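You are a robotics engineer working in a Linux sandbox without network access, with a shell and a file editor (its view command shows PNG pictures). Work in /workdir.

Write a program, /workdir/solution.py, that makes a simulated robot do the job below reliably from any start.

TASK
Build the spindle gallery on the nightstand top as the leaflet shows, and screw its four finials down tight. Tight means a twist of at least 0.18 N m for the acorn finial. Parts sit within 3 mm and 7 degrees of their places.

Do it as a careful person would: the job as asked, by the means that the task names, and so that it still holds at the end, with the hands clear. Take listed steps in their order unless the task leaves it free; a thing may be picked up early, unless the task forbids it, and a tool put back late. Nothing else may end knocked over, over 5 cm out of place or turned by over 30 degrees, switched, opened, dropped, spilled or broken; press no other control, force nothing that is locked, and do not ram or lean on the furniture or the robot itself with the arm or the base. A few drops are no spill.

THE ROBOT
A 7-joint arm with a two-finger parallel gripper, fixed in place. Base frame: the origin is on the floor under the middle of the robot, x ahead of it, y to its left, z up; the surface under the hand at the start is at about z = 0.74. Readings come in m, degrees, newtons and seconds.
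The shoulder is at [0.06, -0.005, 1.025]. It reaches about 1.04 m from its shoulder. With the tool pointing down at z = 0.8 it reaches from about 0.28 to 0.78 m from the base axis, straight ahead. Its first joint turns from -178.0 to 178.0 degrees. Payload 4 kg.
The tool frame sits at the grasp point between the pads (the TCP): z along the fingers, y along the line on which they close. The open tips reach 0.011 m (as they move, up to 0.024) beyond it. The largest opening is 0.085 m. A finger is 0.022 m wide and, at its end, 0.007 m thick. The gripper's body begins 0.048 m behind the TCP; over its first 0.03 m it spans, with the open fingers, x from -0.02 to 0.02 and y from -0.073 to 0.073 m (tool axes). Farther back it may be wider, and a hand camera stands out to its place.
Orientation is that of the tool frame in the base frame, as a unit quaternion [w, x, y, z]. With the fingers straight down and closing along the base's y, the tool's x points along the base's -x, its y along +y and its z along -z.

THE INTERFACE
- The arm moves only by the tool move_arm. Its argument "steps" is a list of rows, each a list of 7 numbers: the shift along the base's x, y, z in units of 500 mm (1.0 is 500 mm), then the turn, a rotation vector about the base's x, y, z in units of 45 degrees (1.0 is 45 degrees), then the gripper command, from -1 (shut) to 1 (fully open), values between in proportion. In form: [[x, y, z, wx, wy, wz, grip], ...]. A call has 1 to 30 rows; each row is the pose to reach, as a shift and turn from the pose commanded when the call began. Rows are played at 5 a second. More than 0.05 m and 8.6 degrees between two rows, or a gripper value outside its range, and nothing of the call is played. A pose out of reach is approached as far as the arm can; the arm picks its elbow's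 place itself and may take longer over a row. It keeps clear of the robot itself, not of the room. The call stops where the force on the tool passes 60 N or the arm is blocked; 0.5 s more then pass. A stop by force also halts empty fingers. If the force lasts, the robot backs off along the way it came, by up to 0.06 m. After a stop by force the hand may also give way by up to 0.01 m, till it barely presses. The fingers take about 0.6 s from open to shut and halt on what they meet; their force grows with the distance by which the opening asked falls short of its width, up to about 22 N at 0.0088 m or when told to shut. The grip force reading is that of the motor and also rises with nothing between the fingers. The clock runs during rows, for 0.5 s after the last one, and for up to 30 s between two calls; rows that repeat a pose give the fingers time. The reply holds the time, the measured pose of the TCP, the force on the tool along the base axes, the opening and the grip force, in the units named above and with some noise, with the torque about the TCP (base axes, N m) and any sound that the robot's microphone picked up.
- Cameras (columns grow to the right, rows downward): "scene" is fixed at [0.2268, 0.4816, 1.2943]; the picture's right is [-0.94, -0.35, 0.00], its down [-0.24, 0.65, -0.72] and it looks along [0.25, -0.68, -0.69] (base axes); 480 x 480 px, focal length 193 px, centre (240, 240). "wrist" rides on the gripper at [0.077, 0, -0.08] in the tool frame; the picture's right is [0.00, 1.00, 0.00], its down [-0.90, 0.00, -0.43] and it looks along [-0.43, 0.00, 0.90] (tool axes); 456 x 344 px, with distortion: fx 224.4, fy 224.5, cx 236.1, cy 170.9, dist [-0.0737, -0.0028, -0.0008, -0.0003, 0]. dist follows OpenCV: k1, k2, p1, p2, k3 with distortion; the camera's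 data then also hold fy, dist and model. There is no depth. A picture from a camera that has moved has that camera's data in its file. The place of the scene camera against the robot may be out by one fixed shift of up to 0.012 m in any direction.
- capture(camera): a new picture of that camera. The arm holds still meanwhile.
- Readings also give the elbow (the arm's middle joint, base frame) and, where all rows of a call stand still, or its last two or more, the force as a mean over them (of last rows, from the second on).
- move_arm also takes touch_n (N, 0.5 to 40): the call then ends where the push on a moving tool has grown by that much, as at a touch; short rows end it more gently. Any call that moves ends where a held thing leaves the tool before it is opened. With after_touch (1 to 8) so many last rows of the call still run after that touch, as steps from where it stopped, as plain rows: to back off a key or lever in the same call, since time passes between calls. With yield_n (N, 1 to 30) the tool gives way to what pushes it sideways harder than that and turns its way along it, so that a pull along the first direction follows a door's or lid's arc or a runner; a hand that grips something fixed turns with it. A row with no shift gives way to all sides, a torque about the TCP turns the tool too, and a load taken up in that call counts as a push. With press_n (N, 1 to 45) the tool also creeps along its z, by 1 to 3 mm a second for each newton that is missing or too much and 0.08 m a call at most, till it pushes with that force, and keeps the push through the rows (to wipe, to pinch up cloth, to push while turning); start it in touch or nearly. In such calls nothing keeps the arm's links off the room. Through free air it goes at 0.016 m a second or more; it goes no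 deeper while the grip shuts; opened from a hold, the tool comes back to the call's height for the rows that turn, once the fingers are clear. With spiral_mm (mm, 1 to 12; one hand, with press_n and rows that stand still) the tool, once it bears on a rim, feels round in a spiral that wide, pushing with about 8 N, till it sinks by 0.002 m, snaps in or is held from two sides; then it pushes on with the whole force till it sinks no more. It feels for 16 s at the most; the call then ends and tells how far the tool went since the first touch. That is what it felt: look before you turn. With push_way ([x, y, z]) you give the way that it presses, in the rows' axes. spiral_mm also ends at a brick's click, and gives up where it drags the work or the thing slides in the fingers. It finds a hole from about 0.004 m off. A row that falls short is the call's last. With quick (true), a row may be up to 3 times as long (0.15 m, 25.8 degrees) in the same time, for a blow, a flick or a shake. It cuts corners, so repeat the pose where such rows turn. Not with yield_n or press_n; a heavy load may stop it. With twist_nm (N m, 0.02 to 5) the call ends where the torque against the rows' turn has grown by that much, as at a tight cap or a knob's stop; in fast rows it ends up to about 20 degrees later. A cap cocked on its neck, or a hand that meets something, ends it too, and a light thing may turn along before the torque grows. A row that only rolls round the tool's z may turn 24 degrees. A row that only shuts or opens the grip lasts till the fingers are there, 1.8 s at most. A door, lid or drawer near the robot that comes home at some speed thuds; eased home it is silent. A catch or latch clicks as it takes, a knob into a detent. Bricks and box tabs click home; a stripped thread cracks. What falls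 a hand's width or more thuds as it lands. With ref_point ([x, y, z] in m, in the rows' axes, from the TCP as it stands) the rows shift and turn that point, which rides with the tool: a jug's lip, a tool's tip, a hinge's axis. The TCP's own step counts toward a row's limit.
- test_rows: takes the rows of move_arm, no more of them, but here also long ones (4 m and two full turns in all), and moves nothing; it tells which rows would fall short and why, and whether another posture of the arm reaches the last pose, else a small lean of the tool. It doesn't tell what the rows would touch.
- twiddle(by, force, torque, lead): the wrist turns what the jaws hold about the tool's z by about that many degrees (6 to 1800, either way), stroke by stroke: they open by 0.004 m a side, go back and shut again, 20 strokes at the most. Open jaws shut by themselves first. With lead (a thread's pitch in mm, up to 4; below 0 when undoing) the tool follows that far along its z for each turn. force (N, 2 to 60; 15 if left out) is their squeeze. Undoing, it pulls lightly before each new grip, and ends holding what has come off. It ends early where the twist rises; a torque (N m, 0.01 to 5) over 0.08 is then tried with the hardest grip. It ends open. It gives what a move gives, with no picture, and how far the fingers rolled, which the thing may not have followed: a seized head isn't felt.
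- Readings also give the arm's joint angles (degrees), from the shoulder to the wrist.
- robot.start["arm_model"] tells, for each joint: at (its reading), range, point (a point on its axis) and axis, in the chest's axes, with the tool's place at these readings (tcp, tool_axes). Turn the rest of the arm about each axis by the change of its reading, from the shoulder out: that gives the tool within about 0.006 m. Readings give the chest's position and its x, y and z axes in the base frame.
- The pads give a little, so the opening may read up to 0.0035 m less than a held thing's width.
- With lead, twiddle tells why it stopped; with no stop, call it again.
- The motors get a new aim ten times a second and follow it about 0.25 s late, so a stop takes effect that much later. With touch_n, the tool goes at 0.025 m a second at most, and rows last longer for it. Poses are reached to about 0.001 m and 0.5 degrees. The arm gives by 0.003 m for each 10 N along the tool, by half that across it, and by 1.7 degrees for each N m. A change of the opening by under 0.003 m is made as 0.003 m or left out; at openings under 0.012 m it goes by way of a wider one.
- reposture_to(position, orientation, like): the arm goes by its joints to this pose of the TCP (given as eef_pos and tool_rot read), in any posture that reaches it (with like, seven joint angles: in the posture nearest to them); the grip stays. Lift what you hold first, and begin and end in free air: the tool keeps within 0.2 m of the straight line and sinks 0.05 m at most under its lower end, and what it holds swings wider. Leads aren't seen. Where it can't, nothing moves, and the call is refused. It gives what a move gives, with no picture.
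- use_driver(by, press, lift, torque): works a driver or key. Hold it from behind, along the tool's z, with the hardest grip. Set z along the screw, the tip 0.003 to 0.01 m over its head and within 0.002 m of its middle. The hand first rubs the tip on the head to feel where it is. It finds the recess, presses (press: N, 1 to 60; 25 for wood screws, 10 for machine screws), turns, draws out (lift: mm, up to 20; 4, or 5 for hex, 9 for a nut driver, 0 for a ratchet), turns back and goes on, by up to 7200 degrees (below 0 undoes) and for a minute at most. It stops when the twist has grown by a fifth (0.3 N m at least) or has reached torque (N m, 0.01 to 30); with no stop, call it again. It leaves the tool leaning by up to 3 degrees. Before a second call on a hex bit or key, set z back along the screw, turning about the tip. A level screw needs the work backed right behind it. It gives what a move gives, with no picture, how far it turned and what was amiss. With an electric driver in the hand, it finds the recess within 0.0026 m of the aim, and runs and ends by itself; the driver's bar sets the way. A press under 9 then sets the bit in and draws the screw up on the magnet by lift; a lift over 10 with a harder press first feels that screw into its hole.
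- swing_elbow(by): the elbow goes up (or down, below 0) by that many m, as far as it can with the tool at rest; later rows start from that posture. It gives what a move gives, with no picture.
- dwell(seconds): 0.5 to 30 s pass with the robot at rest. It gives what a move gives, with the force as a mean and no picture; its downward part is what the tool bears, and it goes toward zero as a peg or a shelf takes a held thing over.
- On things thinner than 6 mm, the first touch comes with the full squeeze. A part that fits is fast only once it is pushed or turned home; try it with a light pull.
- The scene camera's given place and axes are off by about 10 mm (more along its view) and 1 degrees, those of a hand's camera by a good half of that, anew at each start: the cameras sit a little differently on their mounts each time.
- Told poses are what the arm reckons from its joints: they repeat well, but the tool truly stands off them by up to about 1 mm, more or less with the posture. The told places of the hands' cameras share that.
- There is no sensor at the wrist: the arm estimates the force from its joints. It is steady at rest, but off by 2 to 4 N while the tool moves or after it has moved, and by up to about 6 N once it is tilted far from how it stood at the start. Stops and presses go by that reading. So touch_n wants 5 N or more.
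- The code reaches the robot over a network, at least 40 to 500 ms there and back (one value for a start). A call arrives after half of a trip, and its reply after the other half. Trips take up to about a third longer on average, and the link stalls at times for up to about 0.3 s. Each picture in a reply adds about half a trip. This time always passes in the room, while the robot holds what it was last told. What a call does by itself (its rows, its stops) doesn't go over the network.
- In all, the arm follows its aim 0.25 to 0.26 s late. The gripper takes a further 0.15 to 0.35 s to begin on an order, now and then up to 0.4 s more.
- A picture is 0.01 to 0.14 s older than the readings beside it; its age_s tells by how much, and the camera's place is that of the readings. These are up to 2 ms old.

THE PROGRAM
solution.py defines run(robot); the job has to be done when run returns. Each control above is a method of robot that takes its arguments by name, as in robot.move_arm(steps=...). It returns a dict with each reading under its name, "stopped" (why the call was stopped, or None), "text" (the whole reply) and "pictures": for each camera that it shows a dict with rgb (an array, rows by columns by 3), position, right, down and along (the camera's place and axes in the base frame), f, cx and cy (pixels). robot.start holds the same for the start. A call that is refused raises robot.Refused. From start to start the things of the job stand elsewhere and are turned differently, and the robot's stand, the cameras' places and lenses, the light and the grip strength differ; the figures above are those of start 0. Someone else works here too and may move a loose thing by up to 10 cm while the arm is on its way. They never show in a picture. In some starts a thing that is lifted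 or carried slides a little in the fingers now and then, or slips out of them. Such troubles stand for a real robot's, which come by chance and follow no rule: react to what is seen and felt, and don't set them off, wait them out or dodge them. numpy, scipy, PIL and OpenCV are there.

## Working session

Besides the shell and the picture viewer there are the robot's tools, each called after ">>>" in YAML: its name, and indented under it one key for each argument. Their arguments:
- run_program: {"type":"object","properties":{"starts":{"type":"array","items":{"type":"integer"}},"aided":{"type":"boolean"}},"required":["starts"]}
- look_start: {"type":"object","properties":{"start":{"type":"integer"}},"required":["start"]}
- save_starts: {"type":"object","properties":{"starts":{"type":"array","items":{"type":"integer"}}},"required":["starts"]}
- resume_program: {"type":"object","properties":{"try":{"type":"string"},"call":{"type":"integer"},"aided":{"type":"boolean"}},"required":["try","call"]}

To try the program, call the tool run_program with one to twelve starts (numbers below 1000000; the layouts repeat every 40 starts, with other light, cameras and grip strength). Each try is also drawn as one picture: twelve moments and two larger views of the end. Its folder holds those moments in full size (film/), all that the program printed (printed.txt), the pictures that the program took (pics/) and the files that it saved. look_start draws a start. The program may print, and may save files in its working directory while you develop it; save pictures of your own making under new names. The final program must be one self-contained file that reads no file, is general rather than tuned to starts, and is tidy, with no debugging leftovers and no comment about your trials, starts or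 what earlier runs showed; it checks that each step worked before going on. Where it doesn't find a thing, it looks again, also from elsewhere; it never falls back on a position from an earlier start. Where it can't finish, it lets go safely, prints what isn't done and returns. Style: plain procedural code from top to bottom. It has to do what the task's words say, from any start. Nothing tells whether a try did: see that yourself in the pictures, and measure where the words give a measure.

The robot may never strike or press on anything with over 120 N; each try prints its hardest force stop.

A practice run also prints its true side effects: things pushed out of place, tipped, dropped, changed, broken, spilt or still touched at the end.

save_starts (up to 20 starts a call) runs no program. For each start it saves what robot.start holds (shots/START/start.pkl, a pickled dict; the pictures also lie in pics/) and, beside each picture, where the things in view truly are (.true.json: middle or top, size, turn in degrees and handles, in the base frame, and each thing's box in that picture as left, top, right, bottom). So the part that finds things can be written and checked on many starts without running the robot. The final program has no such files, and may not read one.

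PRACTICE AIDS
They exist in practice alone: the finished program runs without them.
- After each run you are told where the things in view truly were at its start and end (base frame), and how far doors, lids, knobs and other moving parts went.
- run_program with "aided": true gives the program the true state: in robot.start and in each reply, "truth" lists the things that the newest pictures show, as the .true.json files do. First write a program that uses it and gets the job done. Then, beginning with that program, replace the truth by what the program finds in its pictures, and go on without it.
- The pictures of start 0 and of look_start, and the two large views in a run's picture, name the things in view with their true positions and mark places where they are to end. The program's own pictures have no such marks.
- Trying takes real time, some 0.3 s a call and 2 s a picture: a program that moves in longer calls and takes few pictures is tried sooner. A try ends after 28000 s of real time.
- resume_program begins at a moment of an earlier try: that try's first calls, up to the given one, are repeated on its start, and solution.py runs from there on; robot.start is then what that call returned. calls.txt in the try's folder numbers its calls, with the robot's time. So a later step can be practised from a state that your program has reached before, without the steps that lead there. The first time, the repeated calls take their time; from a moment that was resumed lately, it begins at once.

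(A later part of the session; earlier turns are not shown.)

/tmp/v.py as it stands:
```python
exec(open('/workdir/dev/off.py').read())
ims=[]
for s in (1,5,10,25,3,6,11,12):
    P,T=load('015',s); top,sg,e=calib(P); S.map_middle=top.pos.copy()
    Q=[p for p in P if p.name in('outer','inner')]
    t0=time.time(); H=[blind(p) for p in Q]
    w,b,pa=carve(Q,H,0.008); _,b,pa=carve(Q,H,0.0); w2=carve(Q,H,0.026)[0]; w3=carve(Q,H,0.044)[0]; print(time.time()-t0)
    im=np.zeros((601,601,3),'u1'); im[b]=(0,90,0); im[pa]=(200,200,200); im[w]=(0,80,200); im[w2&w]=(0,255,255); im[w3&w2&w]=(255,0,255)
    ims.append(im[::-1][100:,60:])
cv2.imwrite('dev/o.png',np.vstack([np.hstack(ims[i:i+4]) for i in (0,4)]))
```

```bash
cd /workdir && cat src/30_vision* src/35_map*
```

```text
# ---------------------------------------------------------------- pictures

def look():
    """Takes a wrist picture, and ties the tool's readings to the camera's."""
    pic = picture(S.robot.capture(camera="wrist")["pictures"]["wrist"], S.reply["opening"])
    shift = pic.tool_pos - S.pos
    S.bias, S.aim, S.pos, S.rot = S.bias + shift, S.aim + shift, pic.tool_pos, pic.tool_rot
    return pic


def picture(raw, opening):
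    u, _, vt = np.linalg.svd(np.c_[raw["right"], raw["down"], raw["along"]])
    pic = SimpleNamespace(raw=raw, rgb=raw["rgb"].astype(np.float32), axes=u @ vt, opening=opening, blind=None)
    pic.tool_rot = pic.axes @ CAMERA_AXES.T
    pic.tool_pos = raw["position"] - pic.tool_rot @ CAMERA_PLACE
    logs = np.log(cv2.GaussianBlur(pic.rgb, (0, 0), 0.8) + 6.0)
    pic.tint = logs[..., ::2] - logs[..., 1:2]
    return pic


def camera(pic):
    """The camera's true place and axes, with the error of its mount taken out."""
    return pic.raw["position"] + pic.axes @ S.mount[:3], pic.axes @ Rotation.from_rotvec(S.mount[3:]).as_matrix()


def project(pic, points):
    place, axes = camera(pic)
    d = (np.asarray(points) - place) @ axes
    depth = np.maximum(d[..., 2], 1e-3)
    x, y = np.clip(d[..., 0] / depth, -1.5, 1.5), np.clip(d[..., 1] / depth, -1.5, 1.5)
    k1, k2, p1, p2, k3 = pic.raw["dist"]
    r = np.minimum(x * x + y * y, 2.6)
    gain = 1 + r * (k1 + r * (k2 + r * k3))
    x, y = x * gain + 2 * p1 * x * y + p2 * (r + 2 * x * x), y * gain + p1 * (r + 2 * y * y) + 2 * p2 * x * y
    return np.stack([pic.raw["cx"] + pic.raw["f"] * x, pic.raw["cy"] + pic.raw["fy"] * y], axis=-1)


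def unproject(pic, pixels, z):
    """Where the rays through these pixels meet the level z."""
    lens = np.array([[pic.raw["f"], 0, pic.raw["cx"]], [0, pic.raw["fy"], pic.raw["cy"]], [0, 0, 1.0]])
    xy = cv2.undistortPoints(np.array(pixels, float).reshape(-1, 1, 2), lens, np.array(pic.raw["dist"], float))[:, 0]
    place, axes = camera(pic)
    rays = np.c_[xy, np.ones(len(xy))] @ axes.T
    return place + rays * ((z - place[2]) / np.minimum(rays[:, 2:], -1e-3))


def sample(image, pixels, outside=0.0):
    pixels = pixels.astype(np.float32)
    return cv2.remap(image, pixels[..., 0], pixels[..., 1], cv2.INTER_LINEAR,
                     borderMode=cv2.BORDER_CONSTANT, borderValue=(outside,) * 3)


def outline(pic, points, spacing=3.0):
    """Points along the silhouette of a convex body, and their level outward normals."""
    place, _ = camera(pic)
    shadow = (points[:, :2] - place[:2]) / np.maximum(place[2] - points[:, 2:], 0.005)
    order = cv2.convexHull(shadow.astype(np.float32), returnPoints=False).ravel()
    corners, ahead = points[order], points[np.roll(order, -1)]
    sides = shadow[np.roll(order, -1)] - shadow[order]
    lengths = np.linalg.norm(sides, axis=1) + 1e-9
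    ends = np.cumsum(lengths)
    marks = np.linspace(0, ends[-1], int(np.clip(ends[-1] * pic.raw["f"] / spacing, 16, 400)), endpoint=False)
    side = np.searchsorted(ends, marks, side="right")
    share = (1 - (ends[side] - marks) / lengths[side])[:, None]
    normals = np.c_[sides[:, 1], -sides[:, 0], np.zeros(len(sides))] / lengths[:, None]
    return corners[side] * (1 - share) + ahead[side] * share, normals[side]


def covered(pic, bodies):
    """The pixels that these convex bodies fill."""
    mask = np.zeros(pic.rgb.shape[:2], np.uint8)
    for points in bodies:
        cv2.fillPoly(mask, [np.round(project(pic, outline(pic, points)[0])).astype(np.int32)], 1)
    return mask.astype(np.float32)


def blind(pic):
    """The pixels that the gripper hides."""
    if pic.blind is None:
        mask = np.zeros(pic.rgb.shape[:2], np.uint8)
        for low, high in hand_boxes(pic.opening):
            corners = np.array([(x, y, z) for x in (low[0], high[0]) for y in (low[1], high[1]) for z in (max(low[2], -0.09), high[2])])
            pixels = project(pic, pic.tool_pos + corners @ pic.tool_rot.T)
            cv2.fillConvexPoly(mask, cv2.convexHull(np.round(pixels).astype(np.int32)), 1)
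        pic.blind = cv2.dilate(mask, np.ones((7, 7), np.uint8)).astype(np.float32)
    return pic.blind


def known(but=None):
    """All things whose places are known."""
    built = [carried(part, S.top.pos, S.top.rot) for part in S.built]
    return [part for part in [S.top, S.rack, S.leaflet, *S.loose, *built] if part and part is not but]


def hidden(pic, but=None):
    """The pixels filled by the gripper, by what it holds and by all things but one."""
    things = [part for part in known(but) if part.kind != "leaflet"]
    things += [carried(S.held, pic.tool_pos, pic.tool_rot)] if S.held and but is not S.held else []
    return np.maximum(blind(pic), covered(pic, [cloud(part) for part in things]))


def tints(pic, pixels):
    """How much redder and how much bluer than the bench the picture is at these pixels."""
    tint = sample(pic.tint, pixels) - S.bench_tint
    return tint[..., 0], tint[..., 1]


def crossings(pic, points, normals, span):
    """Pixels across an outline at each of its points, half a pixel apart; and a pixel's size there."""
    pixel = 0.0005 / np.linalg.norm(project(pic, points + 0.0005 * normals) - project(pic, points), axis=1).clip(1e-3)
    steps = np.arange(-2 * span - 7, 2 * span + 8)
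    return project(pic, points[:, None] + normals[:, None] * (pixel[:, None] * steps / 2)[..., None]), pixel


def window(values, first, last):
    """For each place along the crossings, the mean of the samples from first to last beside it."""
    return np.mean([values[:, 7 + i:values.shape[1] - 7 + i] for i in range(first, last + 1)], axis=0)


def wood_edges(pic, pixels, clear):
    """The sample at which wood gives way to the bench on each crossing, and whether it does."""
    red, blue = tints(pic, pixels)
    inner, outer = window(red, -6, -1), window(red, 1, 6)
    plain = (window(red, 4, 7) < 0.4 * inner + 0.01) & (window(red, 4, 7) < 0.1) & (window(blue, 4, 7) < 0.1)
    score = np.where(plain & clear & (inner - outer > 0.08), inner - outer, 0.0) * (1 - 0.3 * np.abs(np.linspace(-1, 1, inner.shape[1])))
    best = score.argmax(axis=1)
    colours = sample(pic.rgb, pixels)[np.arange(len(best))[:, None], best[:, None] + np.arange(15)]
    wood, bench = colours[:, :3].mean(axis=1), colours[:, -3:].mean(axis=1)
    contrast = wood - bench
    share = ((colours[:, 2:-2] - bench[:, None]) * contrast[:, None]).sum(axis=2) / ((contrast ** 2).sum(axis=1)[:, None] + 1.0)
    return best + share.clip(-0.1, 1.1).sum(axis=1) - 5.5, score.max(axis=1) > 0


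def face_edges(pic, pixels, clear):
    """The sample at which a bright wooden face first falls off on each crossing, and whether it does."""
    light = sample(pic.rgb, pixels)[..., 0]
    inner = window(light, -7, -4)
    fall = (window(light, -3, -1) - window(light, 1, 3)) / (inner + 6.0)
    peak = (fall >= np.roll(fall, 1, axis=1)) & (fall >= np.roll(fall, -1, axis=1)) & (fall > 0.09)
    valid = peak & clear & (window(tints(pic, pixels)[0], -7, -4) > 0.12) & (inner > 0.75 * np.median(inner[:, 0]))
    valid[:, [0, -1]] = False
    best = valid.argmax(axis=1).clip(1, None)
    before, middle, after = fall[np.arange(len(best))[:, None], best[:, None] + np.arange(-1, 2)].T
    return best + ((after - before) / (2 * (2 * middle - before - after) + 1e-6)).clip(-1, 1), valid.any(axis=1)


def fit(part, pics, span=8):
    """Shifts and turns a thing until its outline lies on the edges in the pictures: for a board, that of its face.

    Returns the share of the visible outline that matches, and how uncertain the place is.
    """
    board = part.kind in ("top", "rack")
    masks = [hidden(pic, part) for pic in pics]
    for reach in (span, max(span // 2, 2), 2, 2):
        rows, values, weights, visible = [], [], [], 0
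        for pic, mask in zip(pics, masks):
            points, normals = outline(pic, cloud(part)[1::2] if board else cloud(part))
            pixels, pixel = crossings(pic, points, normals, reach)
            clear = window(sample(mask, pixels, 1.0), -7, 7) == 0
            place, found = (face_edges if board else wood_edges)(pic, pixels, clear)
            arm = np.cross(points - part.pos, normals)[:, 2] * (part.kind in BOXES or part.rot[2, 2] < 0.9)
            rows.append(np.c_[normals[:, :2], arm])
            values.append((place / 2 - reach) * pixel)
            weights.append(found / pixel)
            visible += clear[:, 2 * reach].sum()
        rows, values, weights = np.vstack(rows), np.concatenate(values), np.concatenate(weights)
        if np.count_nonzero(weights) < 8:
            return 0.0, 1.0
        move = np.zeros(3)
        for slack in np.geomspace(reach, max(reach / 4, 0.5), 6):
            miss = (values - rows @ move) * weights
            trust = weights ** 2 / (1 + (miss / slack) ** 2) ** 2
            normal = rows.T @ (rows * trust[:, None]) + np.diag([1e4, 1e4, 1e2])
            move = np.linalg.solve(normal, rows.T @ (values * trust))
        part.pos = part.pos + [move[0], move[1], 0.0]
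        part.rot = spun(math.degrees(move[2])) @ part.rot
    quality = np.count_nonzero((weights > 0) & (np.abs(miss) < 1.2)) / max(visible, 1)
    return min(quality, 1.0), math.sqrt(np.trace(np.linalg.inv(normal)[:2, :2]))


def dot(pic, point, radius, search=0.004, axes=np.eye(3)):
    """The middle of the dark hole near this point, in the plane through it, or None."""
    cell = radius / 8
    half = int((search + 2 * radius) / cell)
    x, y = np.meshgrid(np.arange(-half, half + 1) * cell, np.arange(-half, half + 1) * cell)
    places = point + x[..., None] * axes[:, 0] + y[..., None] * axes[:, 1]
    pixels = project(pic, places)
    light = np.log(sample(pic.rgb, pixels, 1.0)[..., 0] + 6.0)
    inside = np.hypot(*np.mgrid[-16:17, -16:17])
    disc, ring = (inside <= 7).astype(np.float32), ((inside >= 10) & (inside <= 12.5)).astype(np.float32)
    response = cv2.filter2D(light, -1, ring / ring.sum() - disc / disc.sum())
    response[np.hypot(x, y) > search] = 0
    row, col = np.unravel_index(response.argmax(), response.shape)
    if response[row, col] < 0.2:
        return None
    centre = places[row, col]
    spokes = np.array([unit(a) for a in range(0, 360, 15)]) @ axes.T
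    steps = np.linspace(0.3, 1.6, 27) * radius
    for _ in range(3):
        pixels = project(pic, centre + spokes[:, None] * steps[:, None])
        if not (pixels > 1).all() or not (pixels < np.array(pic.rgb.shape[1::-1]) - 2).all():
            return None
        red = sample(pic.rgb, pixels)[..., 0]
        face, dark = red[:, -4:].mean(axis=1, keepdims=True), red[:, :8].mean(axis=1, keepdims=True)
        good = (face > 1.25 * dark + 2)[:, 0] & (face > 0.7 * np.median(face))[:, 0]
        if good.sum() < 17:
            return None
        rim = steps[0] + ((face - red) / np.maximum(face - dark, 1)).clip(0, 1).sum(axis=1) * (steps[1] - steps[0])
        design = np.c_[spokes @ axes[:, :2], np.ones(len(spokes))]
        trust = good * 1.0
        for _ in range(3):
            shift = np.linalg.lstsq(design * trust[:, None], rim * trust, rcond=None)[0]
            trust = good / (1 + ((rim - design @ shift) / (0.08 * radius)) ** 2)
        centre = centre + axes[:, :2] @ shift[:2]
    return centre if abs(shift[2] / radius - 1) < 0.3 and trust.mean() > 0.5 else None


def dark_spots(pic, z):
    """All small dark spots on a bright ground, as places at the level z."""
    red = cv2.GaussianBlur(pic.rgb[..., 0], (0, 0), 0.7)
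    ground = cv2.morphologyEx(red, cv2.MORPH_CLOSE, cv2.getStructuringElement(cv2.MORPH_ELLIPSE, (17, 17)))
    count, _, stats, centres = cv2.connectedComponentsWithStats(((red < 0.82 * ground) & (ground > 60)).astype(np.uint8))
    keep = [i for i in range(1, count) if 3 <= stats[i, 4] <= 220 and max(stats[i, 2:4]) < 2 * min(stats[i, 2:4]) + 2]
    return unproject(pic, centres[keep], z) if keep else np.zeros((0, 3))


def spot_top(pic):
    """The nightstand top, from the pattern of its empty holes, or None."""
    spots = dark_spots(pic, S.bench + TOP_FACE)
    gaps = flat(spots[:, None] - spots)
    best, most = None, 7.0
    for i, j in zip(*np.nonzero(np.abs(gaps - 0.18) < 0.016)):
        scale = gaps[i, j] / 0.18
        top = thing("top", (spots[i] + spots[j]) / 2, heading(spots[j] - spots[i]))
        top.pos = at(top, (0.0, -0.072 * scale))
        misses = flat(at(top, np.array(HOLES) * scale)[:, None] - spots).min(axis=1)
        score = (1 - (misses / 0.012).clip(0, 1) ** 2).sum()
        if score > most:
            best, most = top, score
    return best


def sight_holes(pic, top):
    """Pairs of hole number and pixel for the top's holes in a picture, given its rough place."""
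    expected = at(top, HOLES, TOP_FACE)
    spots = dark_spots(pic, expected[0, 2])
    shifts = (spots[:, None] - expected).reshape(-1, 3)
    shifts = shifts[flat(shifts) < 0.03]
    if not len(shifts):
        return []
    votes = (flat(shifts[:, None] - shifts) < 0.007).sum(axis=1)
    shift = np.median(shifts[flat(shifts - shifts[votes.argmax()]) < 0.007], axis=0)
    found = [(i, dot(pic, place + shift, 0.004, 0.008)) for i, place in enumerate(expected)]
    return [(i, project(pic, place)) for i, place in found if place is not None] if votes.max() >= 4 else []


def adjust_mount(sightings, top):
    """Solves for the camera mount's error, the top's place and the bench's height. Returns the error in pixels."""
    def misses(x):
        S.mount, top.pos, top.rot = x[:6], x[6:9], spun(math.degrees(x[9]))
        holes = at(top, HOLES, TOP_FACE)
        errors = [(project(pic, holes[[i for i, _ in seen]]) - [uv for _, uv in seen]).ravel() for pic, seen in sightings]
        return np.concatenate(errors + [x[:3] * 30, x[3:6] * 20, [(x[8] - 0.74) * 1000]])

    start = np.r_[S.mount, top.pos, math.radians(yaw_of(top))]
    errors = misses(least_squares(misses, start, loss="soft_l1", f_scale=0.4, x_scale=0.01).x)
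    S.bench = top.pos[2]
    return np.median(np.abs(errors))


def learn_bench_tint(pics, top):
    ring = [(x, y) for x in np.linspace(-0.18, 0.18, 25) for y in np.linspace(-0.12, 0.12, 17) if abs(x) > 0.17 or abs(y) > 0.11]
    found = []
    for pic in pics:
        pixels = project(pic, at(top, ring))[None]
        found.append(sample(pic.tint, pixels)[sample(blind(pic), pixels, 1.0) == 0])
    found = np.concatenate(found)
    S.bench_tint = np.median(found[found[:, 0] < np.percentile(found[:, 0], 70)], axis=0)


# ---------------------------------------------------------------- the map of the bench

CELL = 0.0025


def grid():
    """Cells of the bench round the top: rows follow y and columns follow x."""
    steps = np.arange(-300, 301) * CELL
    x, y = np.meshgrid(S.map_middle[0] + steps, S.map_middle[1] + steps)
    return np.dstack([x, y, np.full_like(x, S.bench)])


def cells_of(points):
    return (np.asarray(points)[..., :2] - S.map_middle[:2]) / CELL + 300


def footprint(part, margin=0.0):
    mask = np.zeros((601, 601), np.uint8)
    cv2.fillConvexPoly(mask, cv2.convexHull(np.round(cells_of(cloud(part)) * 16).astype(np.int32)), 1, shift=4)
    return cv2.distanceTransform(1 - mask, cv2.DIST_L2, 3) * CELL <= margin


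def carve(pics, height):
    """For each cell at a height: whether all views show wood there, whether they show the bench, or paper."""
    places = grid() + height * UP
    views, wood, bench, paper = np.zeros((4, 601, 601))
    for pic in pics:
        pixels = project(pic, places)
        seen = sample(blind(pic), pixels, 1.0) == 0
        red, blue = tints(pic, pixels)
        views += seen
        wood += seen & (red - 0.7 * np.maximum(blue, 0) > 0.13)
        bench += seen & (np.abs(red) < 0.08) & (blue < 0.06)
        paper += seen & (blue > 0.11) & (red > 0.04)
    enough = views >= 2
    return enough & (wood > 0.85 * views), enough & (bench > 0.7 * views), enough & (paper > 0.85 * views)


def best_match(values, bands, allowed, yaws):
    """The score, place and yaw at which a pattern best fits a map. Each band is a weight and its half length and y limits."""
    half = int(max(band[1] for band in bands) / CELL * 1.5) + 2
    y, x = np.mgrid[-half:half + 1, -half:half + 1] * CELL
    best = (-1.0, S.map_middle, 0.0)
    for yaw in yaws:
        along, across = x * unit(yaw)[0] + y * unit(yaw)[1], y * unit(yaw)[0] - x * unit(yaw)[1]
        kernel, taken = np.zeros(x.shape, np.float32), np.zeros(x.shape, bool)
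        for weight, length, low, high in bands:
            band = (np.abs(along) <= length) & (across >= low) & (across <= high) & ~taken
            kernel, taken = kernel + np.float32(weight / band.sum()) * band, taken | band
        score = np.where(allowed, cv2.filter2D(values.astype(np.float32), -1, kernel), -1)
        row, col = np.unravel_index(score.argmax(), score.shape)
        if score[row, col] > best[0]:
            best = (score[row, col], S.map_middle[:2] + (np.array([col, row]) - 300) * CELL, yaw)
    return best


def find_box(kind, wood, allowed, yaws):
    length, width, _ = BOXES[kind]
    bands = [(1.0, length / 2, -width / 2, width / 2), (-0.6, length / 2 + 0.01, -width / 2 - 0.01, width / 2 + 0.01)]
    score, xy, yaw = best_match(wood, bands, allowed, yaws)
    return thing(kind, xy, yaw) if score > 0.55 else None


def find_leaflet(paper, bench):
    length, depth, _ = BOXES["leaflet"]
    bands = [(0.5, length / 2, 0.0, 0.025), (-0.5, length / 2 + 0.02, -0.015, 0.015)]
    allowed = (flat(grid() - S.top.pos) < 0.55) & S.surface
    score, xy, yaw = best_match(paper * 1.0 - bench, bands, allowed, azimuth(S.top.pos) - 90 + np.arange(-70, 71, 2))
    log("leaflet", score)
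    return thing("leaflet", xy + depth / 2 * unit(yaw + 90)[:2], yaw) if score > 0.5 else None


def bench_surface(bench):
    """The cells of the bench: the hull of the plain patches that reach up to the top."""
    plain = cv2.morphologyEx(bench.astype(np.uint8), cv2.MORPH_OPEN, np.ones((5, 5), np.uint8))
    _, labels = cv2.connectedComponents(plain | footprint(S.top, 0.02))
    joined = np.argwhere((labels == labels[tuple(cells_of(S.top.pos).astype(int)[::-1])]) & (plain > 0))
    return cv2.fillConvexPoly(np.zeros_like(plain), cv2.convexHull(joined[:, ::-1].astype(np.int32)), 1) > 0


def missing(kind):
    return COUNTS[kind] - sum(part.kind == kind for part in S.loose + S.built)


def take_stock(pics):
    """Finds the top, the rack, the leaflet and the loose parts in the pictures of a survey."""
    wood, (_, bench, paper) = carve(pics, 0.008)[0], carve(pics, 0.0)
    S.loose = [part for part in S.loose if part.hole]
    if fit(S.top, pics, 4)[0] < 0.6:
        top = find_box("top", wood, flat(grid() - S.top.pos) < 0.16, yaw_of(S.top) + np.arange(-60, 61, 2))
        if top is None:
            raise Trouble("the nightstand top is not to be seen")
        S.top = top
        fit(S.top, pics, 4)
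    S.surface = bench_surface(bench)
    S.leaflet = find_leaflet(paper, bench) or S.leaflet
    for part in known():
        wood &= S.surface & ~footprint(part, 0.004)
    if S.rack is None:
        S.rack = find_box("rack", wood, S.surface, range(0, 90, 3))
        if S.rack:
            fit(S.rack, pics, 4)
            S.loose += [racked(hole) for hole in RACK_HOLES]
            wood &= ~footprint(S.rack, 0.004)
    for kind in ("long rail", "short rail"):
        for _ in range(missing(kind)):
            rail = find_box(kind, wood, S.surface, range(0, 180, 2))
            if rail and fit(rail, pics, 4)[0] > 0.4:
                log(kind, fit(rail, pics, 2))
                S.loose.append(rail)
                wood &= ~footprint(rail, 0.004)
    find_turned(pics, wood)


def racked(hole):
    part = thing("spindle", at(S.rack, hole), 0.0, TOP_FACE - TENON)
    part.hole = hole
    return part


def find_turned(pics, wood):
    """Tries each kind of turned part on each small patch of wood, and keeps the best matches."""
    spread = np.hypot(*np.mgrid[-10:11, -10:11])
    disc, ring = spread <= 4, (spread > 7) & (spread <= 10)
    fill = cv2.filter2D(wood.astype(np.float32), -1, (disc / disc.sum() - ring / ring.sum()).astype(np.float32))
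    fill = cv2.GaussianBlur(fill, (0, 0), 1.5) * (radius(grid()) < 1.02)
    tall = cv2.blur(carve(pics, 0.043)[0].astype(np.float32), (5, 5))
    matches = []
    for _ in range(24):
        row, col = np.unravel_index(fill.argmax(), fill.shape)
        if fill[row, col] < 0.25:
            break
        cv2.circle(fill, (int(col), int(row)), 8, 0, -1)
        xy = S.map_middle[:2] + (np.array([col, row]) - 300) * CELL
        for part, share in ((thing("post", xy), tall[row, col]), (thing("finial", xy), 1 - tall[row, col])):
            matches.append((fit(part, pics, 4)[0] * (0.6 + 0.4 * share), part))
    for quality, part in sorted(matches, key=lambda match: -match[0]):
        if quality > 0.35 and missing(part.kind) and all(flat(part.pos - other.pos) > 0.018 for other in S.loose):
            log("found", part.kind, part.pos[:2] * 1000, quality)
            S.loose.append(part)
```

```bash
cd /workdir && cat src/38_plan* src/40_steps*; cat dev/wrap.py dev/build.py dev/off.py dev/v.py
```

```text
# ---------------------------------------------------------------- choosing grips

def grips(kind, steepest):
    """The ways to hold a part, best first, each as the part in the tool frame."""
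    rail = kind in BOXES
    alongs = {"long rail": (0.05, 0.065, 0.08, 0.1), "short rail": (0.0, 0.015, 0.03, 0.045)}.get(kind, (0.0,))
    for pitch in (0, 8, -8, 15, -15, 25, -25, 35, 45, 55):
        if abs(pitch) <= steepest:
            lowest = 0.0025 + 0.014 * math.cos(math.radians(pitch)) + 0.011 * abs(math.sin(math.radians(pitch)))
            for along in alongs:
                for yaw in (0, 180) if rail else (0,):
                    rot = orientation(yaw, pitch)
                    point = along * unit(yaw) + max(GRIP_HEIGHTS[kind], lowest) * UP
                    yield relative(thing(kind, (0, 0), 0, -S.bench), point - 0.01 * rot[:, 2], rot)


def tool_for(held, goal, spin=0.0, roll=0.0):
    """The tool's pose that brings what it holds onto a goal, spun about the upright."""
    rot = spun(spin) @ goal.rot @ held.rot.T
    p = goal.pos - rot @ held.pos
    rolled = Rotation.from_rotvec(roll * goal.rot[:, 0], degrees=True).as_matrix() @ rot
    return p + 0.01 * (rot[:, 2] - rolled[:, 2]), rolled


def best_way(held, goal, rise, points, rolls=(0.0,)):
    """The room, spin, roll and opening with which the hand best comes down to a goal from so high above, or None."""
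    spins = {"long rail": (0, 180), "short rail": (0,)}.get(held.kind, range(0, 360, 10))
    points = points[flat(points - goal.pos) < 0.3]
    ways = []
    for spin in spins:
        for roll in rolls:
            p, rot = tool_for(held, goal, spin, roll)
            if reachable(p, rot) and reachable(p + rise * UP, rot):
                cost = 0.003 * abs(polar(p, rot)[3] / 180) ** 2 + 0.0002 * abs(roll)
                near = points[flat(points - p) < 0.14 + 0.3 * flat(rot[:, 2])]
                for play_room in (0.007, 0.0045, 0.0025):
                    width = WIDTHS[held.kind] + 2 * play_room
                    free = min(room(p + up * UP, rot, width, near) for up in ((0.0, 0.02) if rot[2, 2] > -0.99 else (0.0,)))
                    ways.append((min(free, play_room + 0.001) - cost, free, spin, roll, width))
                    if free > play_room:
                        break
    return max(ways)[1:] if ways else None


def obstacles(but=None):
    return np.vstack([skin(part) for part in known(but)])


def choose_grip(part, goal, steepest=60):
    """A grip that suits both where a part is and its goal, with the way to take it; or None."""
    points = obstacles(part)
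    rolls = (0, 6, -6, 12, -12) if part.kind in BOXES else (0,)
    best, most = None, 0.0005
    for held in grips(part.kind, steepest):
        take = best_way(held, part, 0.04, points, rolls)
        put = take and take[0] > most and best_way(held, goal, ENTRIES[part.kind] + 0.012, points)
        if put and min(take[0], put[0]) > most:
            best, most = (held, take), min(take[0], put[0]) + 0.001
            if most > 0.0045:
                break
    return best


def free_places(part):
    """Clear places on the bench within easy reach, the nearest first."""
    clear = S.surface.copy()
    for other in known(part):
        clear &= ~footprint(other, 0.03 if other.kind == "leaflet" else 0.0)
    space = cv2.distanceTransform(np.pad(clear[1:-1, 1:-1], 1).astype(np.uint8), cv2.DIST_L2, 3) * CELL
    cells = grid()[::8, ::8][space[::8, ::8] > 0.055]
    cells = cells[(radius(cells) > 0.33) & (radius(cells) < 0.64)]
    for xy in cells[np.argsort(flat(cells - part.pos))]:
        for turn in (0, 30, -30, 60, -60, 90) if part.kind in BOXES else (0,):
            place = thing(part.kind, xy, yaw_of(part) + turn)
            cols, rows = np.clip(cells_of(skin(place)).astype(int), 0, 600).T
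            if space[rows, cols].min() > 0.04:
                yield place


# ---------------------------------------------------------------- finding everything

def find_top():
    """Finds the nightstand top, and measures the camera's mount on its holes."""
    for turn in (20, 55, -15, 90, -50, 38, 3, 73, -85, 125, 20, 55):
        S.mount = np.zeros(6)
        travel(*pose_of([0.5, turn, S.bench + 0.33, 0, 30, 0]))
        top = spot_top(look())
        sightings = []
        for yaw, pitch in ((0, 25), (-75, 0), (-150, 0), (0, 0), (75, 0), (150, 0), (40, 15)) if top else ():
            p, rot = view_pose(at(top, (0, 0), TOP_FACE), 0.26 if pitch else 0.24, azimuth(top.pos) + yaw, pitch, 10)
            if reachable(p, rot):
                travel(p, rot, p[2])
                pic = look()
                seen = sight_holes(pic, top)
                if seen:
                    sightings.append((pic, seen))
                    error = adjust_mount(sightings, top)
        if len(sightings) >= 4 and error < 0.5:
            log("mount", S.mount * 1000, error, S.bench)
            learn_bench_tint([pic for pic, _ in sightings], top)
            S.top, S.home, S.map_middle = top, top.pos, top.pos
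            return
    raise Trouble("the nightstand top was not found")


def survey():
    """Looks the bench over; where parts are missing, again from other places."""
    S.width = S.width if S.held else FULL_OPEN
    for shift, outer, inner in ((0, 0.52, 0.36), (12, 0.58, 0.41), (-12, 0.46, 0.32)):
        middle = azimuth(S.top.pos) + shift
        keys = [[outer, middle + turn, S.bench + 0.33, 0, 32, 0] for turn in range(50, -76, -25)]
        keys += [[inner, middle + turn, S.bench + 0.31, 0, 12, 0] for turn in range(-70, 36, 35)]
        pics = []
        for key in keys:
            travel(*pose_of(key), key[2])
            pics.append(look())
        take_stock(pics)
        log("survey", {kind: missing(kind) for kind in COUNTS})
        if S.leaflet and not any(missing(kind) for kind in COUNTS):
            return


def sight(part, pic, span=10):
    """Corrects a thing's place from a picture if it shows well there. Returns whether it did."""
    pos, rot = part.pos, part.rot
    quality, doubt = fit(part, [pic], span)
    if part.kind in ("top", "rack") and quality > 0.6:
        holes = at(part, HOLES if part is S.top else RACK_HOLES, TOP_FACE)
        holes = holes[(sample(hidden(pic, part), project(pic, holes[None]), 1.0)[0] == 0) & (flat(holes - pic.tool_pos) < 0.11)]
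        shifts = [found - hole for hole in holes for found in [dot(pic, hole, 0.004)] if found is not None]
        log("holes", np.array(shifts)[:, :2].ravel() * 1000 if shifts else None)
        if shifts:
            part.pos, doubt = part.pos + np.median(shifts, axis=0), 0.0
    log("sight", part.kind, quality, doubt * 1000, (part.pos - pos) * 1000, wrap(yaw_of(part) - heading(rot[:, 0])))
    if quality < 0.6 or doubt > 0.001:
        part.pos, part.rot = pos, rot
        return False
    return True


def notch_side(rail):
    """Whether a short rail's notch is at its own +x end (1) or at the other (-1), seen from beside it."""
    evidence = 0.0
    for distance, slant in ((0.2, 40), (0.26, 30), (0.2, 50)):
        for side in (1, -1):
            for yaw, above in ((yaw_of(rail) + 90 * side, slant - 15), (yaw_of(rail) + 90 * side, slant - 25), (yaw_of(rail) - 90 * side, 0)):
                pitch = CAMERA_TILT - above - slant if above else CAMERA_TILT + slant - 10
                p, rot = view_pose(rail.pos, distance, yaw, pitch, above or 10)
                if p[2] > S.bench + 0.12 and reachable(p, rot) and room(p, rot, FULL_OPEN, obstacles()) > 0.02:
                    travel(p, rot)
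                    pic = look()
                    sight(rail, pic, 6)
                    toward = np.sign((camera(pic)[0] - rail.pos) @ rail.rot[:, 1])
                    spots = [[at(rail, (end * x, toward * 0.011), z) for x in (0.067, 0.072, 0.077) for z in (0.002, 0.004)] for end in (1, -1)]
                    pixels = project(pic, np.array(spots))
                    red = tints(pic, pixels)[0].mean(axis=1)
                    log("notch", distance, slant, side, pitch, red, sample(hidden(pic, rail), pixels, 1.0).max())
                    if not sample(hidden(pic, rail), pixels, 1.0).any():
                        evidence += red[1] - red[0]
                    if abs(evidence) > 0.1:
                        return np.sign(evidence)
                    break
    if abs(evidence) < 0.04:
        raise Trouble("a short rail's notch is not to be seen")
    return np.sign(evidence)


# ---------------------------------------------------------------- handling

def hover(p, rot, low, high):
    """The highest pose within reach between these heights over p."""
    return next((p + up * UP for up in np.arange(high, low, -0.005) if reachable(p + up * UP, rot)), p + low * UP), rot


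def take(part, held, way):
    """Looks at a part from just above, grips it and lifts it."""
    _, spin, roll, S.width = way
    travel(*hover(*tool_for(held, part, spin, roll), 0.04, 0.075))
    pic = look()
    if not sight(S.rack if part.hole else part, pic):
        raise Trouble(f"a {part.kind} is not where it was")
    for other in S.loose:
        other.pos = racked(other.hole).pos if other.hole else other.pos
    p, rot = tool_for(held, part, spin, roll)
    settle(p + 0.035 * UP, rot)
    if not glide(p, rot, 0.004, touch_n=7):
        log("blocked", (S.pos - p) * 1000, S.reply["stopped"], S.reply["wrist_force"])
        glide(S.aim + 0.04 * UP)
        raise Trouble(f"something is in the way at a {part.kind}")
    settle(p, rot)
    set_opening(0.0)
    S.loose = [other for other in S.loose if other is not part]
    log("gripped", part.kind, way, S.reply["opening"], (S.pos - p) * 1000)
    if abs(S.reply["opening"] - WIDTHS[part.kind] + 0.0005) > 0.003:
        set_opening(way[3])
        glide(S.aim + 0.04 * UP)
        raise Trouble(f"the grip missed a {part.kind}")
    S.held = held
    held.pos = held.pos + (p - S.pos) @ S.rot * [1, 0, 1]
    check_held(look())
    glide(S.aim + 0.012 * UP, step=0.004)
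    glide(*hover(p, rot, 0.04, 0.075))


def check_held(pic):
    """Corrects where the held part sits in the fingers, from its hole."""
    part = carried(S.held, pic.tool_pos, pic.tool_rot)
    if part.kind in ("post", "long rail", "short rail"):
        toward = np.sign(S.held.rot[0, 0])
        hole = {"post": at(part, (0, 0), 0.05), "long rail": at(part, (toward * 0.135, 0), 0.008),
                "short rail": at(part, (toward * 0.072, 0), 0.016)}[part.kind]
        found = dot(pic, hole, 0.0033, 0.004, part.rot)
        log("in hand", None if found is None else (found - hole) @ pic.tool_rot * 1000, S.held.pos * 1000)
        if found is not None and part.kind == "post":
            S.held.pos = S.held.pos + (found - hole) @ pic.tool_rot


def let_go(width):
    set_opening(width)
    S.held = None
    glide(*hover(S.aim, S.aim_rot, 0.02, 0.05), step=0.008)


def set_aside(part):
    """Moves a part to a clear place on the bench."""
    for _, place in zip(range(6), free_places(part)):
        grip = choose_grip(part, place)
        if grip:
            take(part, *grip)
            _, spin, _, width = best_way(S.held, place, 0.02, obstacles())
            p, rot = tool_for(S.held, place, spin)
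            travel(p + 0.02 * UP, rot)
            glide(p - 0.004 * UP, rot, 0.001, touch_n=5)
            let_go(width)
            part.pos, part.rot = place.pos, spun(spin) @ place.rot
            S.loose.append(part)
            return
    raise Trouble(f"a {part.kind} cannot be gripped")


def goal_of(step):
    kind, xy, yaw, height = step
    return thing(kind, at(S.top, xy), yaw_of(S.top) + yaw, height)


def fetch(step):
    """Picks up a part for a step."""
    kind = step[0]
    for _ in range(3):
        parts = sorted((part for part in S.loose if part.kind == kind), key=lambda part: radius(part.pos))
        if not parts:
            raise Trouble(f"no {kind} is to be found")
        for part in parts:
            if kind == "short rail" and notch_side(part) < 0:
                part.rot = spun(180) @ part.rot
            grip = choose_grip(part, goal_of(step), 0 if kind == "finial" else 45)
            if grip:
                return take(part, *grip)
        set_aside(parts[0])
    raise Trouble(f"no grip suits a {kind}")


PROBES = [(0.0, 0.0)] + [tuple(size * unit(a)[:2]) for size, count in ((0.0012, 6), (0.0023, 10)) for a in np.arange(count) * 360 / count]


def insert(step):
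    """Lowers the held part onto its rods or into its hole. Returns the opening with which to let go."""
    kind, entry = step[0], ENTRIES[step[0]]
    way = best_way(S.held, goal_of(step), entry + 0.008, obstacles())
    if way is None:
        raise Trouble(f"a {kind}'s place is out of reach")
    _, spin, _, width = way
    travel(*hover(*tool_for(S.held, goal_of(step), spin), entry + 0.008, entry + 0.03))
    pic = look()
    check_held(pic)
    if not sight(S.top, pic):
        raise Trouble("the nightstand top is not where it was")
    p, rot = tool_for(S.held, goal_of(step), spin)
    depth = {"spindle": 0.0095, "finial": 0.008}.get(kind, 0.005)
    for probe in PROBES:
        above = p + rot[:, :2] @ probe * [1, 1, 0] + entry * UP
        settle(above + 0.003 * UP, rot)
        glide(S.aim + (above[2] - depth - S.aim[2]) * UP, rot, 0.001, touch_n=6)
        log("probe", np.array(probe) * 1000, (S.pos - above) * 1000, S.reply["stopped"], S.reply["wrist_force"])
        if S.pos[2] < above[2] - {"finial": 0.0023}.get(kind, 0.0035):
            break
        glide(S.aim + (above[2] + 0.003 - S.aim[2]) * UP)
    else:
        raise Trouble(f"a {kind} does not go on")
    if kind not in ("spindle", "finial"):
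        glide(S.aim + (p[2] + 0.008 - S.aim[2]) * UP, rot, 0.003, touch_n=8)
        glide(S.aim + (p[2] - 0.004 - S.aim[2]) * UP, rot, 0.001, touch_n=7)
        log("seated", (S.pos - p) * 1000, S.reply["stopped"], S.reply["wrist_force"])
    look()
    return width


def screw_down():
    for _ in range(10):
        note(S.robot.twiddle(by=900, force=15, torque=0.25, lead=1.0))
        S.aim, S.aim_rot = S.pos, S.rot
        log("twiddle", S.pos * 1000, S.reply["stopped"], S.reply["joint angles"][6], S.reply["text"].split("\n")[-3:])
        if S.reply["stopped"]:
            break
    S.width = S.reply["opening"]


def draw_near():
    """Pulls the top closer by a rod's tip until the upright hand reaches all four."""
    for _ in range(6):
        tips = at(S.top, RODS, ROD_TIP)
        limit = math.sqrt(S.reach ** 2 - (tips[0, 2] + 0.045 + S.hand - S.shoulder[2]) ** 2)
        if radius(tips).max() < limit:
            return
        points = obstacles(S.top)
        others = np.vstack([cloud(part) if part.kind in PROFILES else skin(part) for part in [S.rack, S.leaflet, *S.loose]])
        others = others[flat(others - S.top.pos) < 0.26] * [1, 1, 0]
        outline_box = np.array([((-0.155, -0.092, -1.0), (0.155, 0.092, 1.0))])
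        least = min(gap((others - S.top.pos) @ S.top.rot, outline_box), 0.006) - 0.0005
        pulls = []
        for tip in tips[radius(tips) < limit]:
            arm = (tip - S.top.pos) * [1, 1, 0]
            for pull in (size * unit(way) for size in (0.008, 0.016, 0.024, 0.032) for way in range(0, 360, 15)):
                turn = np.cross(arm, pull)[2] / (0.096 ** 2 + arm @ arm)
                moved = thing("top", S.top.pos + pull - turn * np.cross(UP, arm), yaw_of(S.top) + math.degrees(turn))
                if flat(moved.pos - S.home) < 0.04 and gap((others - moved.pos) @ moved.rot, outline_box) > least:
                    excess = max(radius(at(moved, RODS)).max(), limit - 0.005)
                    pulls.append((excess + 0.15 * flat(moved.pos - S.home) + 0.02 * abs(turn), tip, pull, moved))
        if not pulls:
            break
        _, tip, pull, moved = min(pulls, key=lambda choice: choice[0])
        log("pull", radius(tips), limit, pull * 1000)
        yaw = min((heading(pull) + 90, heading(pull) - 90), key=lambda a: abs(wrap(a - azimuth(tip))))
        p, rot = tip + 0.018 * UP, orientation(yaw)
        S.width = 0.022
        travel(*hover(p, rot, 0.02, 0.05))
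        if glide(p, rot, 0.003, touch_n=6):
            set_opening(0.0)
            glide(p + pull, rot, 0.002, touch_n=25)
            log("pulled", (S.pos - p) * 1000, S.reply["stopped"], S.reply["wrist_force"], S.reply["opening"])
            S.top.pos, S.top.rot = moved.pos, moved.rot
        let_go(0.022)
        travel(*view_pose(at(S.top, (0, 0), TOP_FACE), 0.27, azimuth(S.top.pos), 15, 10))
        if not sight(S.top, look(), 16):
            survey()
    raise Trouble("the far rods stay out of reach")


def build(step):
    kind, xy, yaw, height = step
    if kind == "finial":
        draw_near()
    fetch(step)
    width = insert(step)
    if kind == "finial":
        screw_down()
        width = S.width
    let_go(width)
    S.built.append(thing(kind, xy, yaw, height - S.bench))


def run(robot):
    wake(robot)
    try:
        find_top()
        survey()
        for step in STEPS[len(S.built):]:
            log("STEP", step, S.reply["clock"])
            for attempt in range(3):
                try:
                    build(step)
                    break
                except Trouble as trouble:
                    log("TROUBLE", trouble)
                    if S.held or attempt == 2:
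                        raise
                    survey()
    except Trouble as trouble:
        print("Stopped:", trouble)
    travel(*pose_of([0.4, azimuth(S.pos), S.bench + 0.33, 0, 0, 0]))


import pickle, time, traceback
np.set_printoptions(precision=2, suppress=True, linewidth=220)
_LINES, _PICS, _N = [], [], [0]
def _fmt(a):
    if isinstance(a, (float, np.floating)): return '%.3g' % a if abs(a) < 100 else '%.1f' % a
    if isinstance(a, (list, tuple)): return '(' + ' '.join(_fmt(b) for b in a) + ')'
    return str(a).split('; the commanded')[0].replace('the force on the tool changed by as much as was asked','TOUCH')
def log(*a):
    _LINES.append('[c%d p%d] ' % (_N[0], len(_PICS) - 1) + ' '.join(_fmt(b) for b in a))
class _Robot:
    def __init__(self, robot): self.r = robot; self.start = robot.start; self.Refused = robot.Refused
    def __getattr__(self, name):
        def call(**k):
            r = getattr(self.r, name)(**k); _N[0] += 1
            if name == 'capture':
                raw = dict(r['pictures'][k['camera']]); ok, raw['png'] = cv2.imencode('.png', raw.pop('rgb'))
                import copy
                _PICS.append(dict(raw=raw, truth=r.get('truth'), opening=S.reply['opening'], call=_N[0], state=copy.deepcopy({n: v for n, v in vars(S).items() if n not in ('robot', 'reply', 'surface')}), surface=getattr(S, 'surface', None)))
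            elif r.get('stopped') and 'touch_n' not in k and name != 'twiddle': log('STOP', r['stopped'])
            extra = [l for l in r.get('text', '').split('\n') if 'sound' in l or 'hear' in l or 'thud' in l or 'crack' in l or 'click' in l]
            if extra: log('SOUND', extra)
            return r
        return call
def resume_state(run, index):
    global find_top, survey
    first = survey
    def find_top():
        global survey
        e = pickle.load(open('/workdir/runs/%s/pics.pkl' % run, 'rb'))[index]
        keep = {n: getattr(S, n) for n in ('pos', 'rot', 'aim', 'aim_rot')}
        vars(S).update(e['state']); vars(S).update(keep); S.surface = e['surface']; S.bias = np.zeros(3)
        if 'after_resume' in globals(): after_resume()
        look()
        def survey():
            global survey
            survey = first
_run = run
def run(robot):
    t0 = time.process_time()
    try:
        _run(_Robot(robot))
    except Exception:
        log(traceback.format_exc()); print(traceback.format_exc()[-600:])
    log('END', S.reply['clock'], 'cpu', time.process_time() - t0)
    open('log.txt', 'w').write('\n'.join(_LINES) + '\n')
    pickle.dump(_PICS, open('pics.pkl', 'wb'))
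    print(len(S.built), 'built;', sum('TROUBLE' in l for l in _LINES), 'troubles;', _LINES[-1])
import sys,glob,re
src=''.join(open(f).read() for f in sorted(glob.glob('/workdir/src/[1-4]*.py')))
if len(sys.argv)>1 and sys.argv[1]=='final':
    src=''.join(l for l in src.splitlines(True) if not re.match(r'\s*log\(',l))
else:
    src+=open('/workdir/dev/wrap.py').read()
    for f in sys.argv[1:]: src+=open(f).read()
compile(src,'solution.py','exec')
open('/workdir/solution.py','w').write(src); print(len(src.splitlines()),'lines')
import pickle,glob,sys,time
for f in sorted(glob.glob('/workdir/src/[1-4]*.py')): exec(compile(open(f).read(),f,'exec'))
np.set_printoptions(precision=2,suppress=True,linewidth=220)
def load(run,s):
    L=pickle.load(open(f'/workdir/runs/{run}_start{s}/log.pkl','rb'))
    P=[]
    for l in L:
        if 'dist' in l[1]:
            p=picture(l[1],l[2]['opening']); p.name=l[0]; p.truth=l[3]; P.append(p)
    T={(t['name'],tuple(t['centre'])):t for l in L for t in l[3] or []}
    S.top=S.rack=S.leaflet=S.held=None; S.loose,S.built=[],[]; S.upper,S.fore,S.hand,S.reach=0.4208,0.3145,0.3095,0.7273; S.mount=np.zeros(6); S.bench=0.74; S.shoulder=np.array([0.06,0,1.025])
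    return P,list(T.values())
def calib(P):
    top=next(t for t in (spot_top(p) for p in P if p.name=='outer') if t is not None)
    sg=[]
    for p in P:
        if p.name=='cal':
            seen=sight_holes(p,top)
            if seen: sg.append((p,seen)); e=adjust_mount(sg,top)
    learn_bench_tint([p for p,_ in sg],top)
    return top,sg,e
def log(*a): pass
_C={}
def pics_of(run):
    if run not in _C: _C[run]=pickle.load(open(glob.glob(f'/workdir/runs/{run}/pics.pkl')[0],'rb'))
    return _C[run]
def get(run,i,state=None):
    import copy
    L=pics_of(run); e=L[i]; raw=dict(e['raw']); raw['rgb']=cv2.imdecode(raw['png'],1)
    vars(S).update(copy.deepcopy(L[i if state is None else state]['state'])); p=picture(raw,e['opening']); p.truth=e['truth']; return p
def draw(p,things=(),sc=2,gam=0.8,label=''):
    im=cv2.resize((255*(p.rgb[...,::-1]/255)**gam).astype('u1'),None,fx=sc,fy=sc,interpolation=cv2.INTER_CUBIC)
    for t in things:
        for u in project(p,outline(p,cloud(t))[0]): cv2.circle(im,tuple(int(round(v)) for v in np.clip((u+0.5)*sc-0.5,-9,9999)),1,(255,0,255),-1)
    cv2.putText(im,label,(3,14),0,0.5,(0,0,255),1)
    return im
def sheet(ims,nc,out='/workdir/dev/o.png'):
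    H=max(i.shape[0] for i in ims);W=max(i.shape[1] for i in ims)
    ims=[cv2.copyMakeBorder(i,0,H-i.shape[0],0,W-i.shape[1],0) for i in ims]
    while len(ims)%nc: ims.append(ims[0]*0)
    cv2.imwrite(out,np.vstack([np.hstack(ims[i:i+nc]) for i in range(0,len(ims),nc)]))
exec(open('/workdir/dev/off.py').read())
# v.py scale ncols run:i,j ...
ims=[]
for a in sys.argv[3:]:
    run,idx=a.split(':')
    for i in idx.split(','):
        p=get(run,int(i)); ims.append(draw(p,(),float(sys.argv[1]),0.7,f'{run}:{i}'))
sheet(ims,int(sys.argv[2]))
```

```bash
cd /workdir && tail -n 75 runs/019_start5/log.txt | cut -c1-260; ls runs/019_start5 runs/019_start5/film | head -40
```

```text
[c314 p72] holes None
[c314 p72] sight top 0.99 0.257 [-0.51 -0.19  0.  ] -0.175
[c316 p72] probe [0. 0.] [ 0.51 -0.25 -4.47] None (0.5 -1.2 4.1)
[c318 p72] seated [ 0.51 -0.85 -1.67] None (0.3 -4.2 4)
[c321 p73] STEP (short rail (-0.135 0) 90 0.068) 529.6
[c323 p74] sight short rail 0.939 0.222 [0.56 0.48 0.  ] -0.0654
[c323 p74] notch 0.2 40 1 -39.5 [0.05 0.33] 0
[c325 p75] sight short rail 1 0.24 [-0.    0.14  0.  ] -0.152
[c333 p75] gripped short rail (0.0229 0 0 0.036) 0.0221 [-0.03 -0.26 -0.16]
[c334 p76] in hand [-0.36  0.12 -0.  ] [ 0.23 -0.   26.34]
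[c338 p77] in hand None [ 0.23 -0.   26.34]
[c338 p77] holes None
[c338 p77] sight top 0.992 0.922 [0.3  0.19 0.  ] 0.177
[c340 p77] probe [0. 0.] [-0.09 -0.23 -5.32] None (0.4 -0.2 1.1)
[c342 p77] seated [ 0.01 -0.53 -2.32] None (-0.5 -0.1 4.6)
[c345 p78] STEP (short rail (0.135 0) 90 0.068) 568.0
[c347 p79] sight short rail 0.925 0.256 [0.2  0.26 0.  ] -0.123
[c347 p79] notch 0.2 40 1 -39.5 [0.05 0.29] 0
[c349 p80] sight short rail 0.994 0.241 [-0.03 -0.32  0.  ] -0.247
[c357 p80] gripped short rail (0.0124 0 0 0.036) 0 [0.2  0.15 0.13]
[c359 p80] TROUBLE the grip missed a short rail
[c380 p90] leaflet 0.867
[c380 p90] short rail (0.911 0.000534)
[c380 p90] found finial [811.22 238.36] 0.914
[c380 p90] found finial [653.34  47.37] 0.887
[c380 p90] found finial [767.87 340.19] 0.843
[c380 p90] found finial [698.88 305.57] 0.767
[c380 p90] survey {'post': 0, 'spindle': 0, 'long rail': 0, 'short rail': 0, 'finial': 0}
[c382 p91] sight short rail 0.934 0.215 [0.78 0.15 0.  ] -0.497
[c382 p91] notch 0.2 40 1 -39.5 [0.02 0.28] 0
[c384 p92] sight short rail 0.994 0.259 [-0.13 -0.29  0.  ] -0.0161
[c389 p92] gripped short rail (0.0574 0 0 0.036) 0.0221 [-0.44 -0.43  0.29]
[c390 p93] in hand [-0.22  0.26 -0.  ] [ 0.57 -0.   26.79]
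[c394 p94] in hand None [ 0.57 -0.   26.79]
[c394 p94] holes None
[c394 p94] sight top 0.977 0.765 [-0.19  1.46  0.  ] -0.0272
[c398 p94] probe [0. 0.] [ 0.4  -0.41 -4.97] None (2 -1.2 1.6)
[c400 p94] seated [ 0.5  -0.01 -0.57] None (-0.2 -0.9 5.7)
[c403 p95] STEP (finial (-0.135 0.072) 0 0.084) 664.8
[c403 p95] pull [0.72 0.71 0.58 0.56] 0.708 [  8.28 -30.91   0.  ]
[c407 p95] pulled [  7.4  -29.07  -1.09] None (-0.4 3.7 0.8) 0.0057
[c411 p96] holes None
[c411 p96] sight top 0.976 10 [-0.14 -0.16  0.  ] 0.549
[c431 p106] leaflet 0.866
[c431 p106] found finial [699.12 305.47] 0.917
[c431 p106] found finial [653.17  47.22] 0.911
[c431 p106] found finial [767.87 339.97] 0.8
[c431 p106] found finial [812.19 237.71] 0.785
[c431 p106] survey {'post': 0, 'spindle': 0, 'long rail': 0, 'short rail': 0, 'finial': 0}
[c433 p107] sight finial 1 0.418 [-1.88 -0.03  0.  ] 0
[c443 p107] gripped finial (1 0 0 0.04) 0.0252 [-0.1   0.12  0.44]
[c448 p109] holes None
[c448 p109] sight top 0.921 0.304 [0.04 0.49 0.  ] -0.107
[c450 p109] probe [0. 0.] [-0.22 -0.73 -5.5 ] stopped in row 10: TOUCH (0.4 -1.8 -0.8)
[c452 p110] twiddle [380.82 624.84 863.63] None -150.3 (chest axes: [[1.0, 0.0, 0.0], [0.0, 1.0, 0.0], [0.0, 0.0, 1.0]] fingers rolled: 870.0 strokes: 6)
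[c453 p110] twiddle [380.42 625.24 861.33] None -159.7 (chest axes: [[1.0, 0.0, 0.0], [0.0, 1.0, 0.0], [0.0, 0.0, 1.0]] fingers rolled: 730.0 strokes: 5)
[c454 p110] twiddle [380.12 624.84 858.73] the twist at the wrist rose to the torque asked for 4.3 (fingers rolled: 721.0 strokes: 7 stopped: the twist at the wrist rose to the torque asked for)
[c456 p110] STEP (finial (0.135 0.072) 0 0.084) 947.4
[c458 p111] sight finial 1 0.392 [-1.97 -0.74  0.  ] 0
[c466 p111] gripped finial (0.0502 30 0 0.04) 0.0256 [-0.45 -0.42 -0.54]
[c471 p113] holes None
[c471 p113] sight top 0.844 0.338 [-0.76  0.78  0.  ] 0.336
[c473 p113] probe [0. 0.] [-0.06  0.07 -4.31] stopped in row 11: TOUCH (0 0.7 2.7)
[c475 p114] twiddle [586.27 449.37 854.61] None -155.4 (chest axes: [[1.0, 0.0, 0.0], [0.0, 1.0, 0.0], [0.0, 0.0, 1.0]] fingers rolled: 880.0 strokes: 6)
[c476 p114] twiddle [585.77 448.87 852.81] None -155.3 (chest axes: [[1.0, 0.0, 0.0], [0.0, 1.0, 0.0], [0.0, 0.0, 1.0]] fingers rolled: 900.0 strokes: 6)
[c477 p114] twiddle [585.87 448.67 851.81] the twist at the wrist rose to the torque asked for 27.6 (fingers rolled: 399.0 strokes: 5 stopped: the twist at the wrist rose to the torque asked for)
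[c479 p114] STEP (finial (-0.135 -0.072) 0 0.084) 1162.0
[c481 p115] sight finial 1 0.45 [-2.25 -0.44  0.  ] 0
[c491 p115] gripped finial (0.0242 30 0 0.04) 0.026 [ 0.12  0.47 -0.25]
[c500 p117] sight finial 0.914 0.426 [0.3 0.4 0. ] 0
[c507 p117] gripped finial (1 0 0 0.04) 0.026 [-0.26 -0.02  0.06]
[c512 p119] holes None
[c512 p119] sight top 0.988 10 [-0.53 -0.62  0.  ] -0.144
[c512 p119] TROUBLE the nightstand top is not where it was
[c513 p119] END 1215.2 cpu 28.4
runs/019_start5:
calls.txt
film
film.png
log.txt
pics
pics.pkl
printed.txt
solution.py

runs/019_start5/film:
00_0s.png
01_40s.png
02_86s.png
03_126s.png
04_186s.png
05_263s.png
06_326s.png
07_450s.png
08_618s.png
09_810s.png
10_1037s.png
11_1215s.png
```

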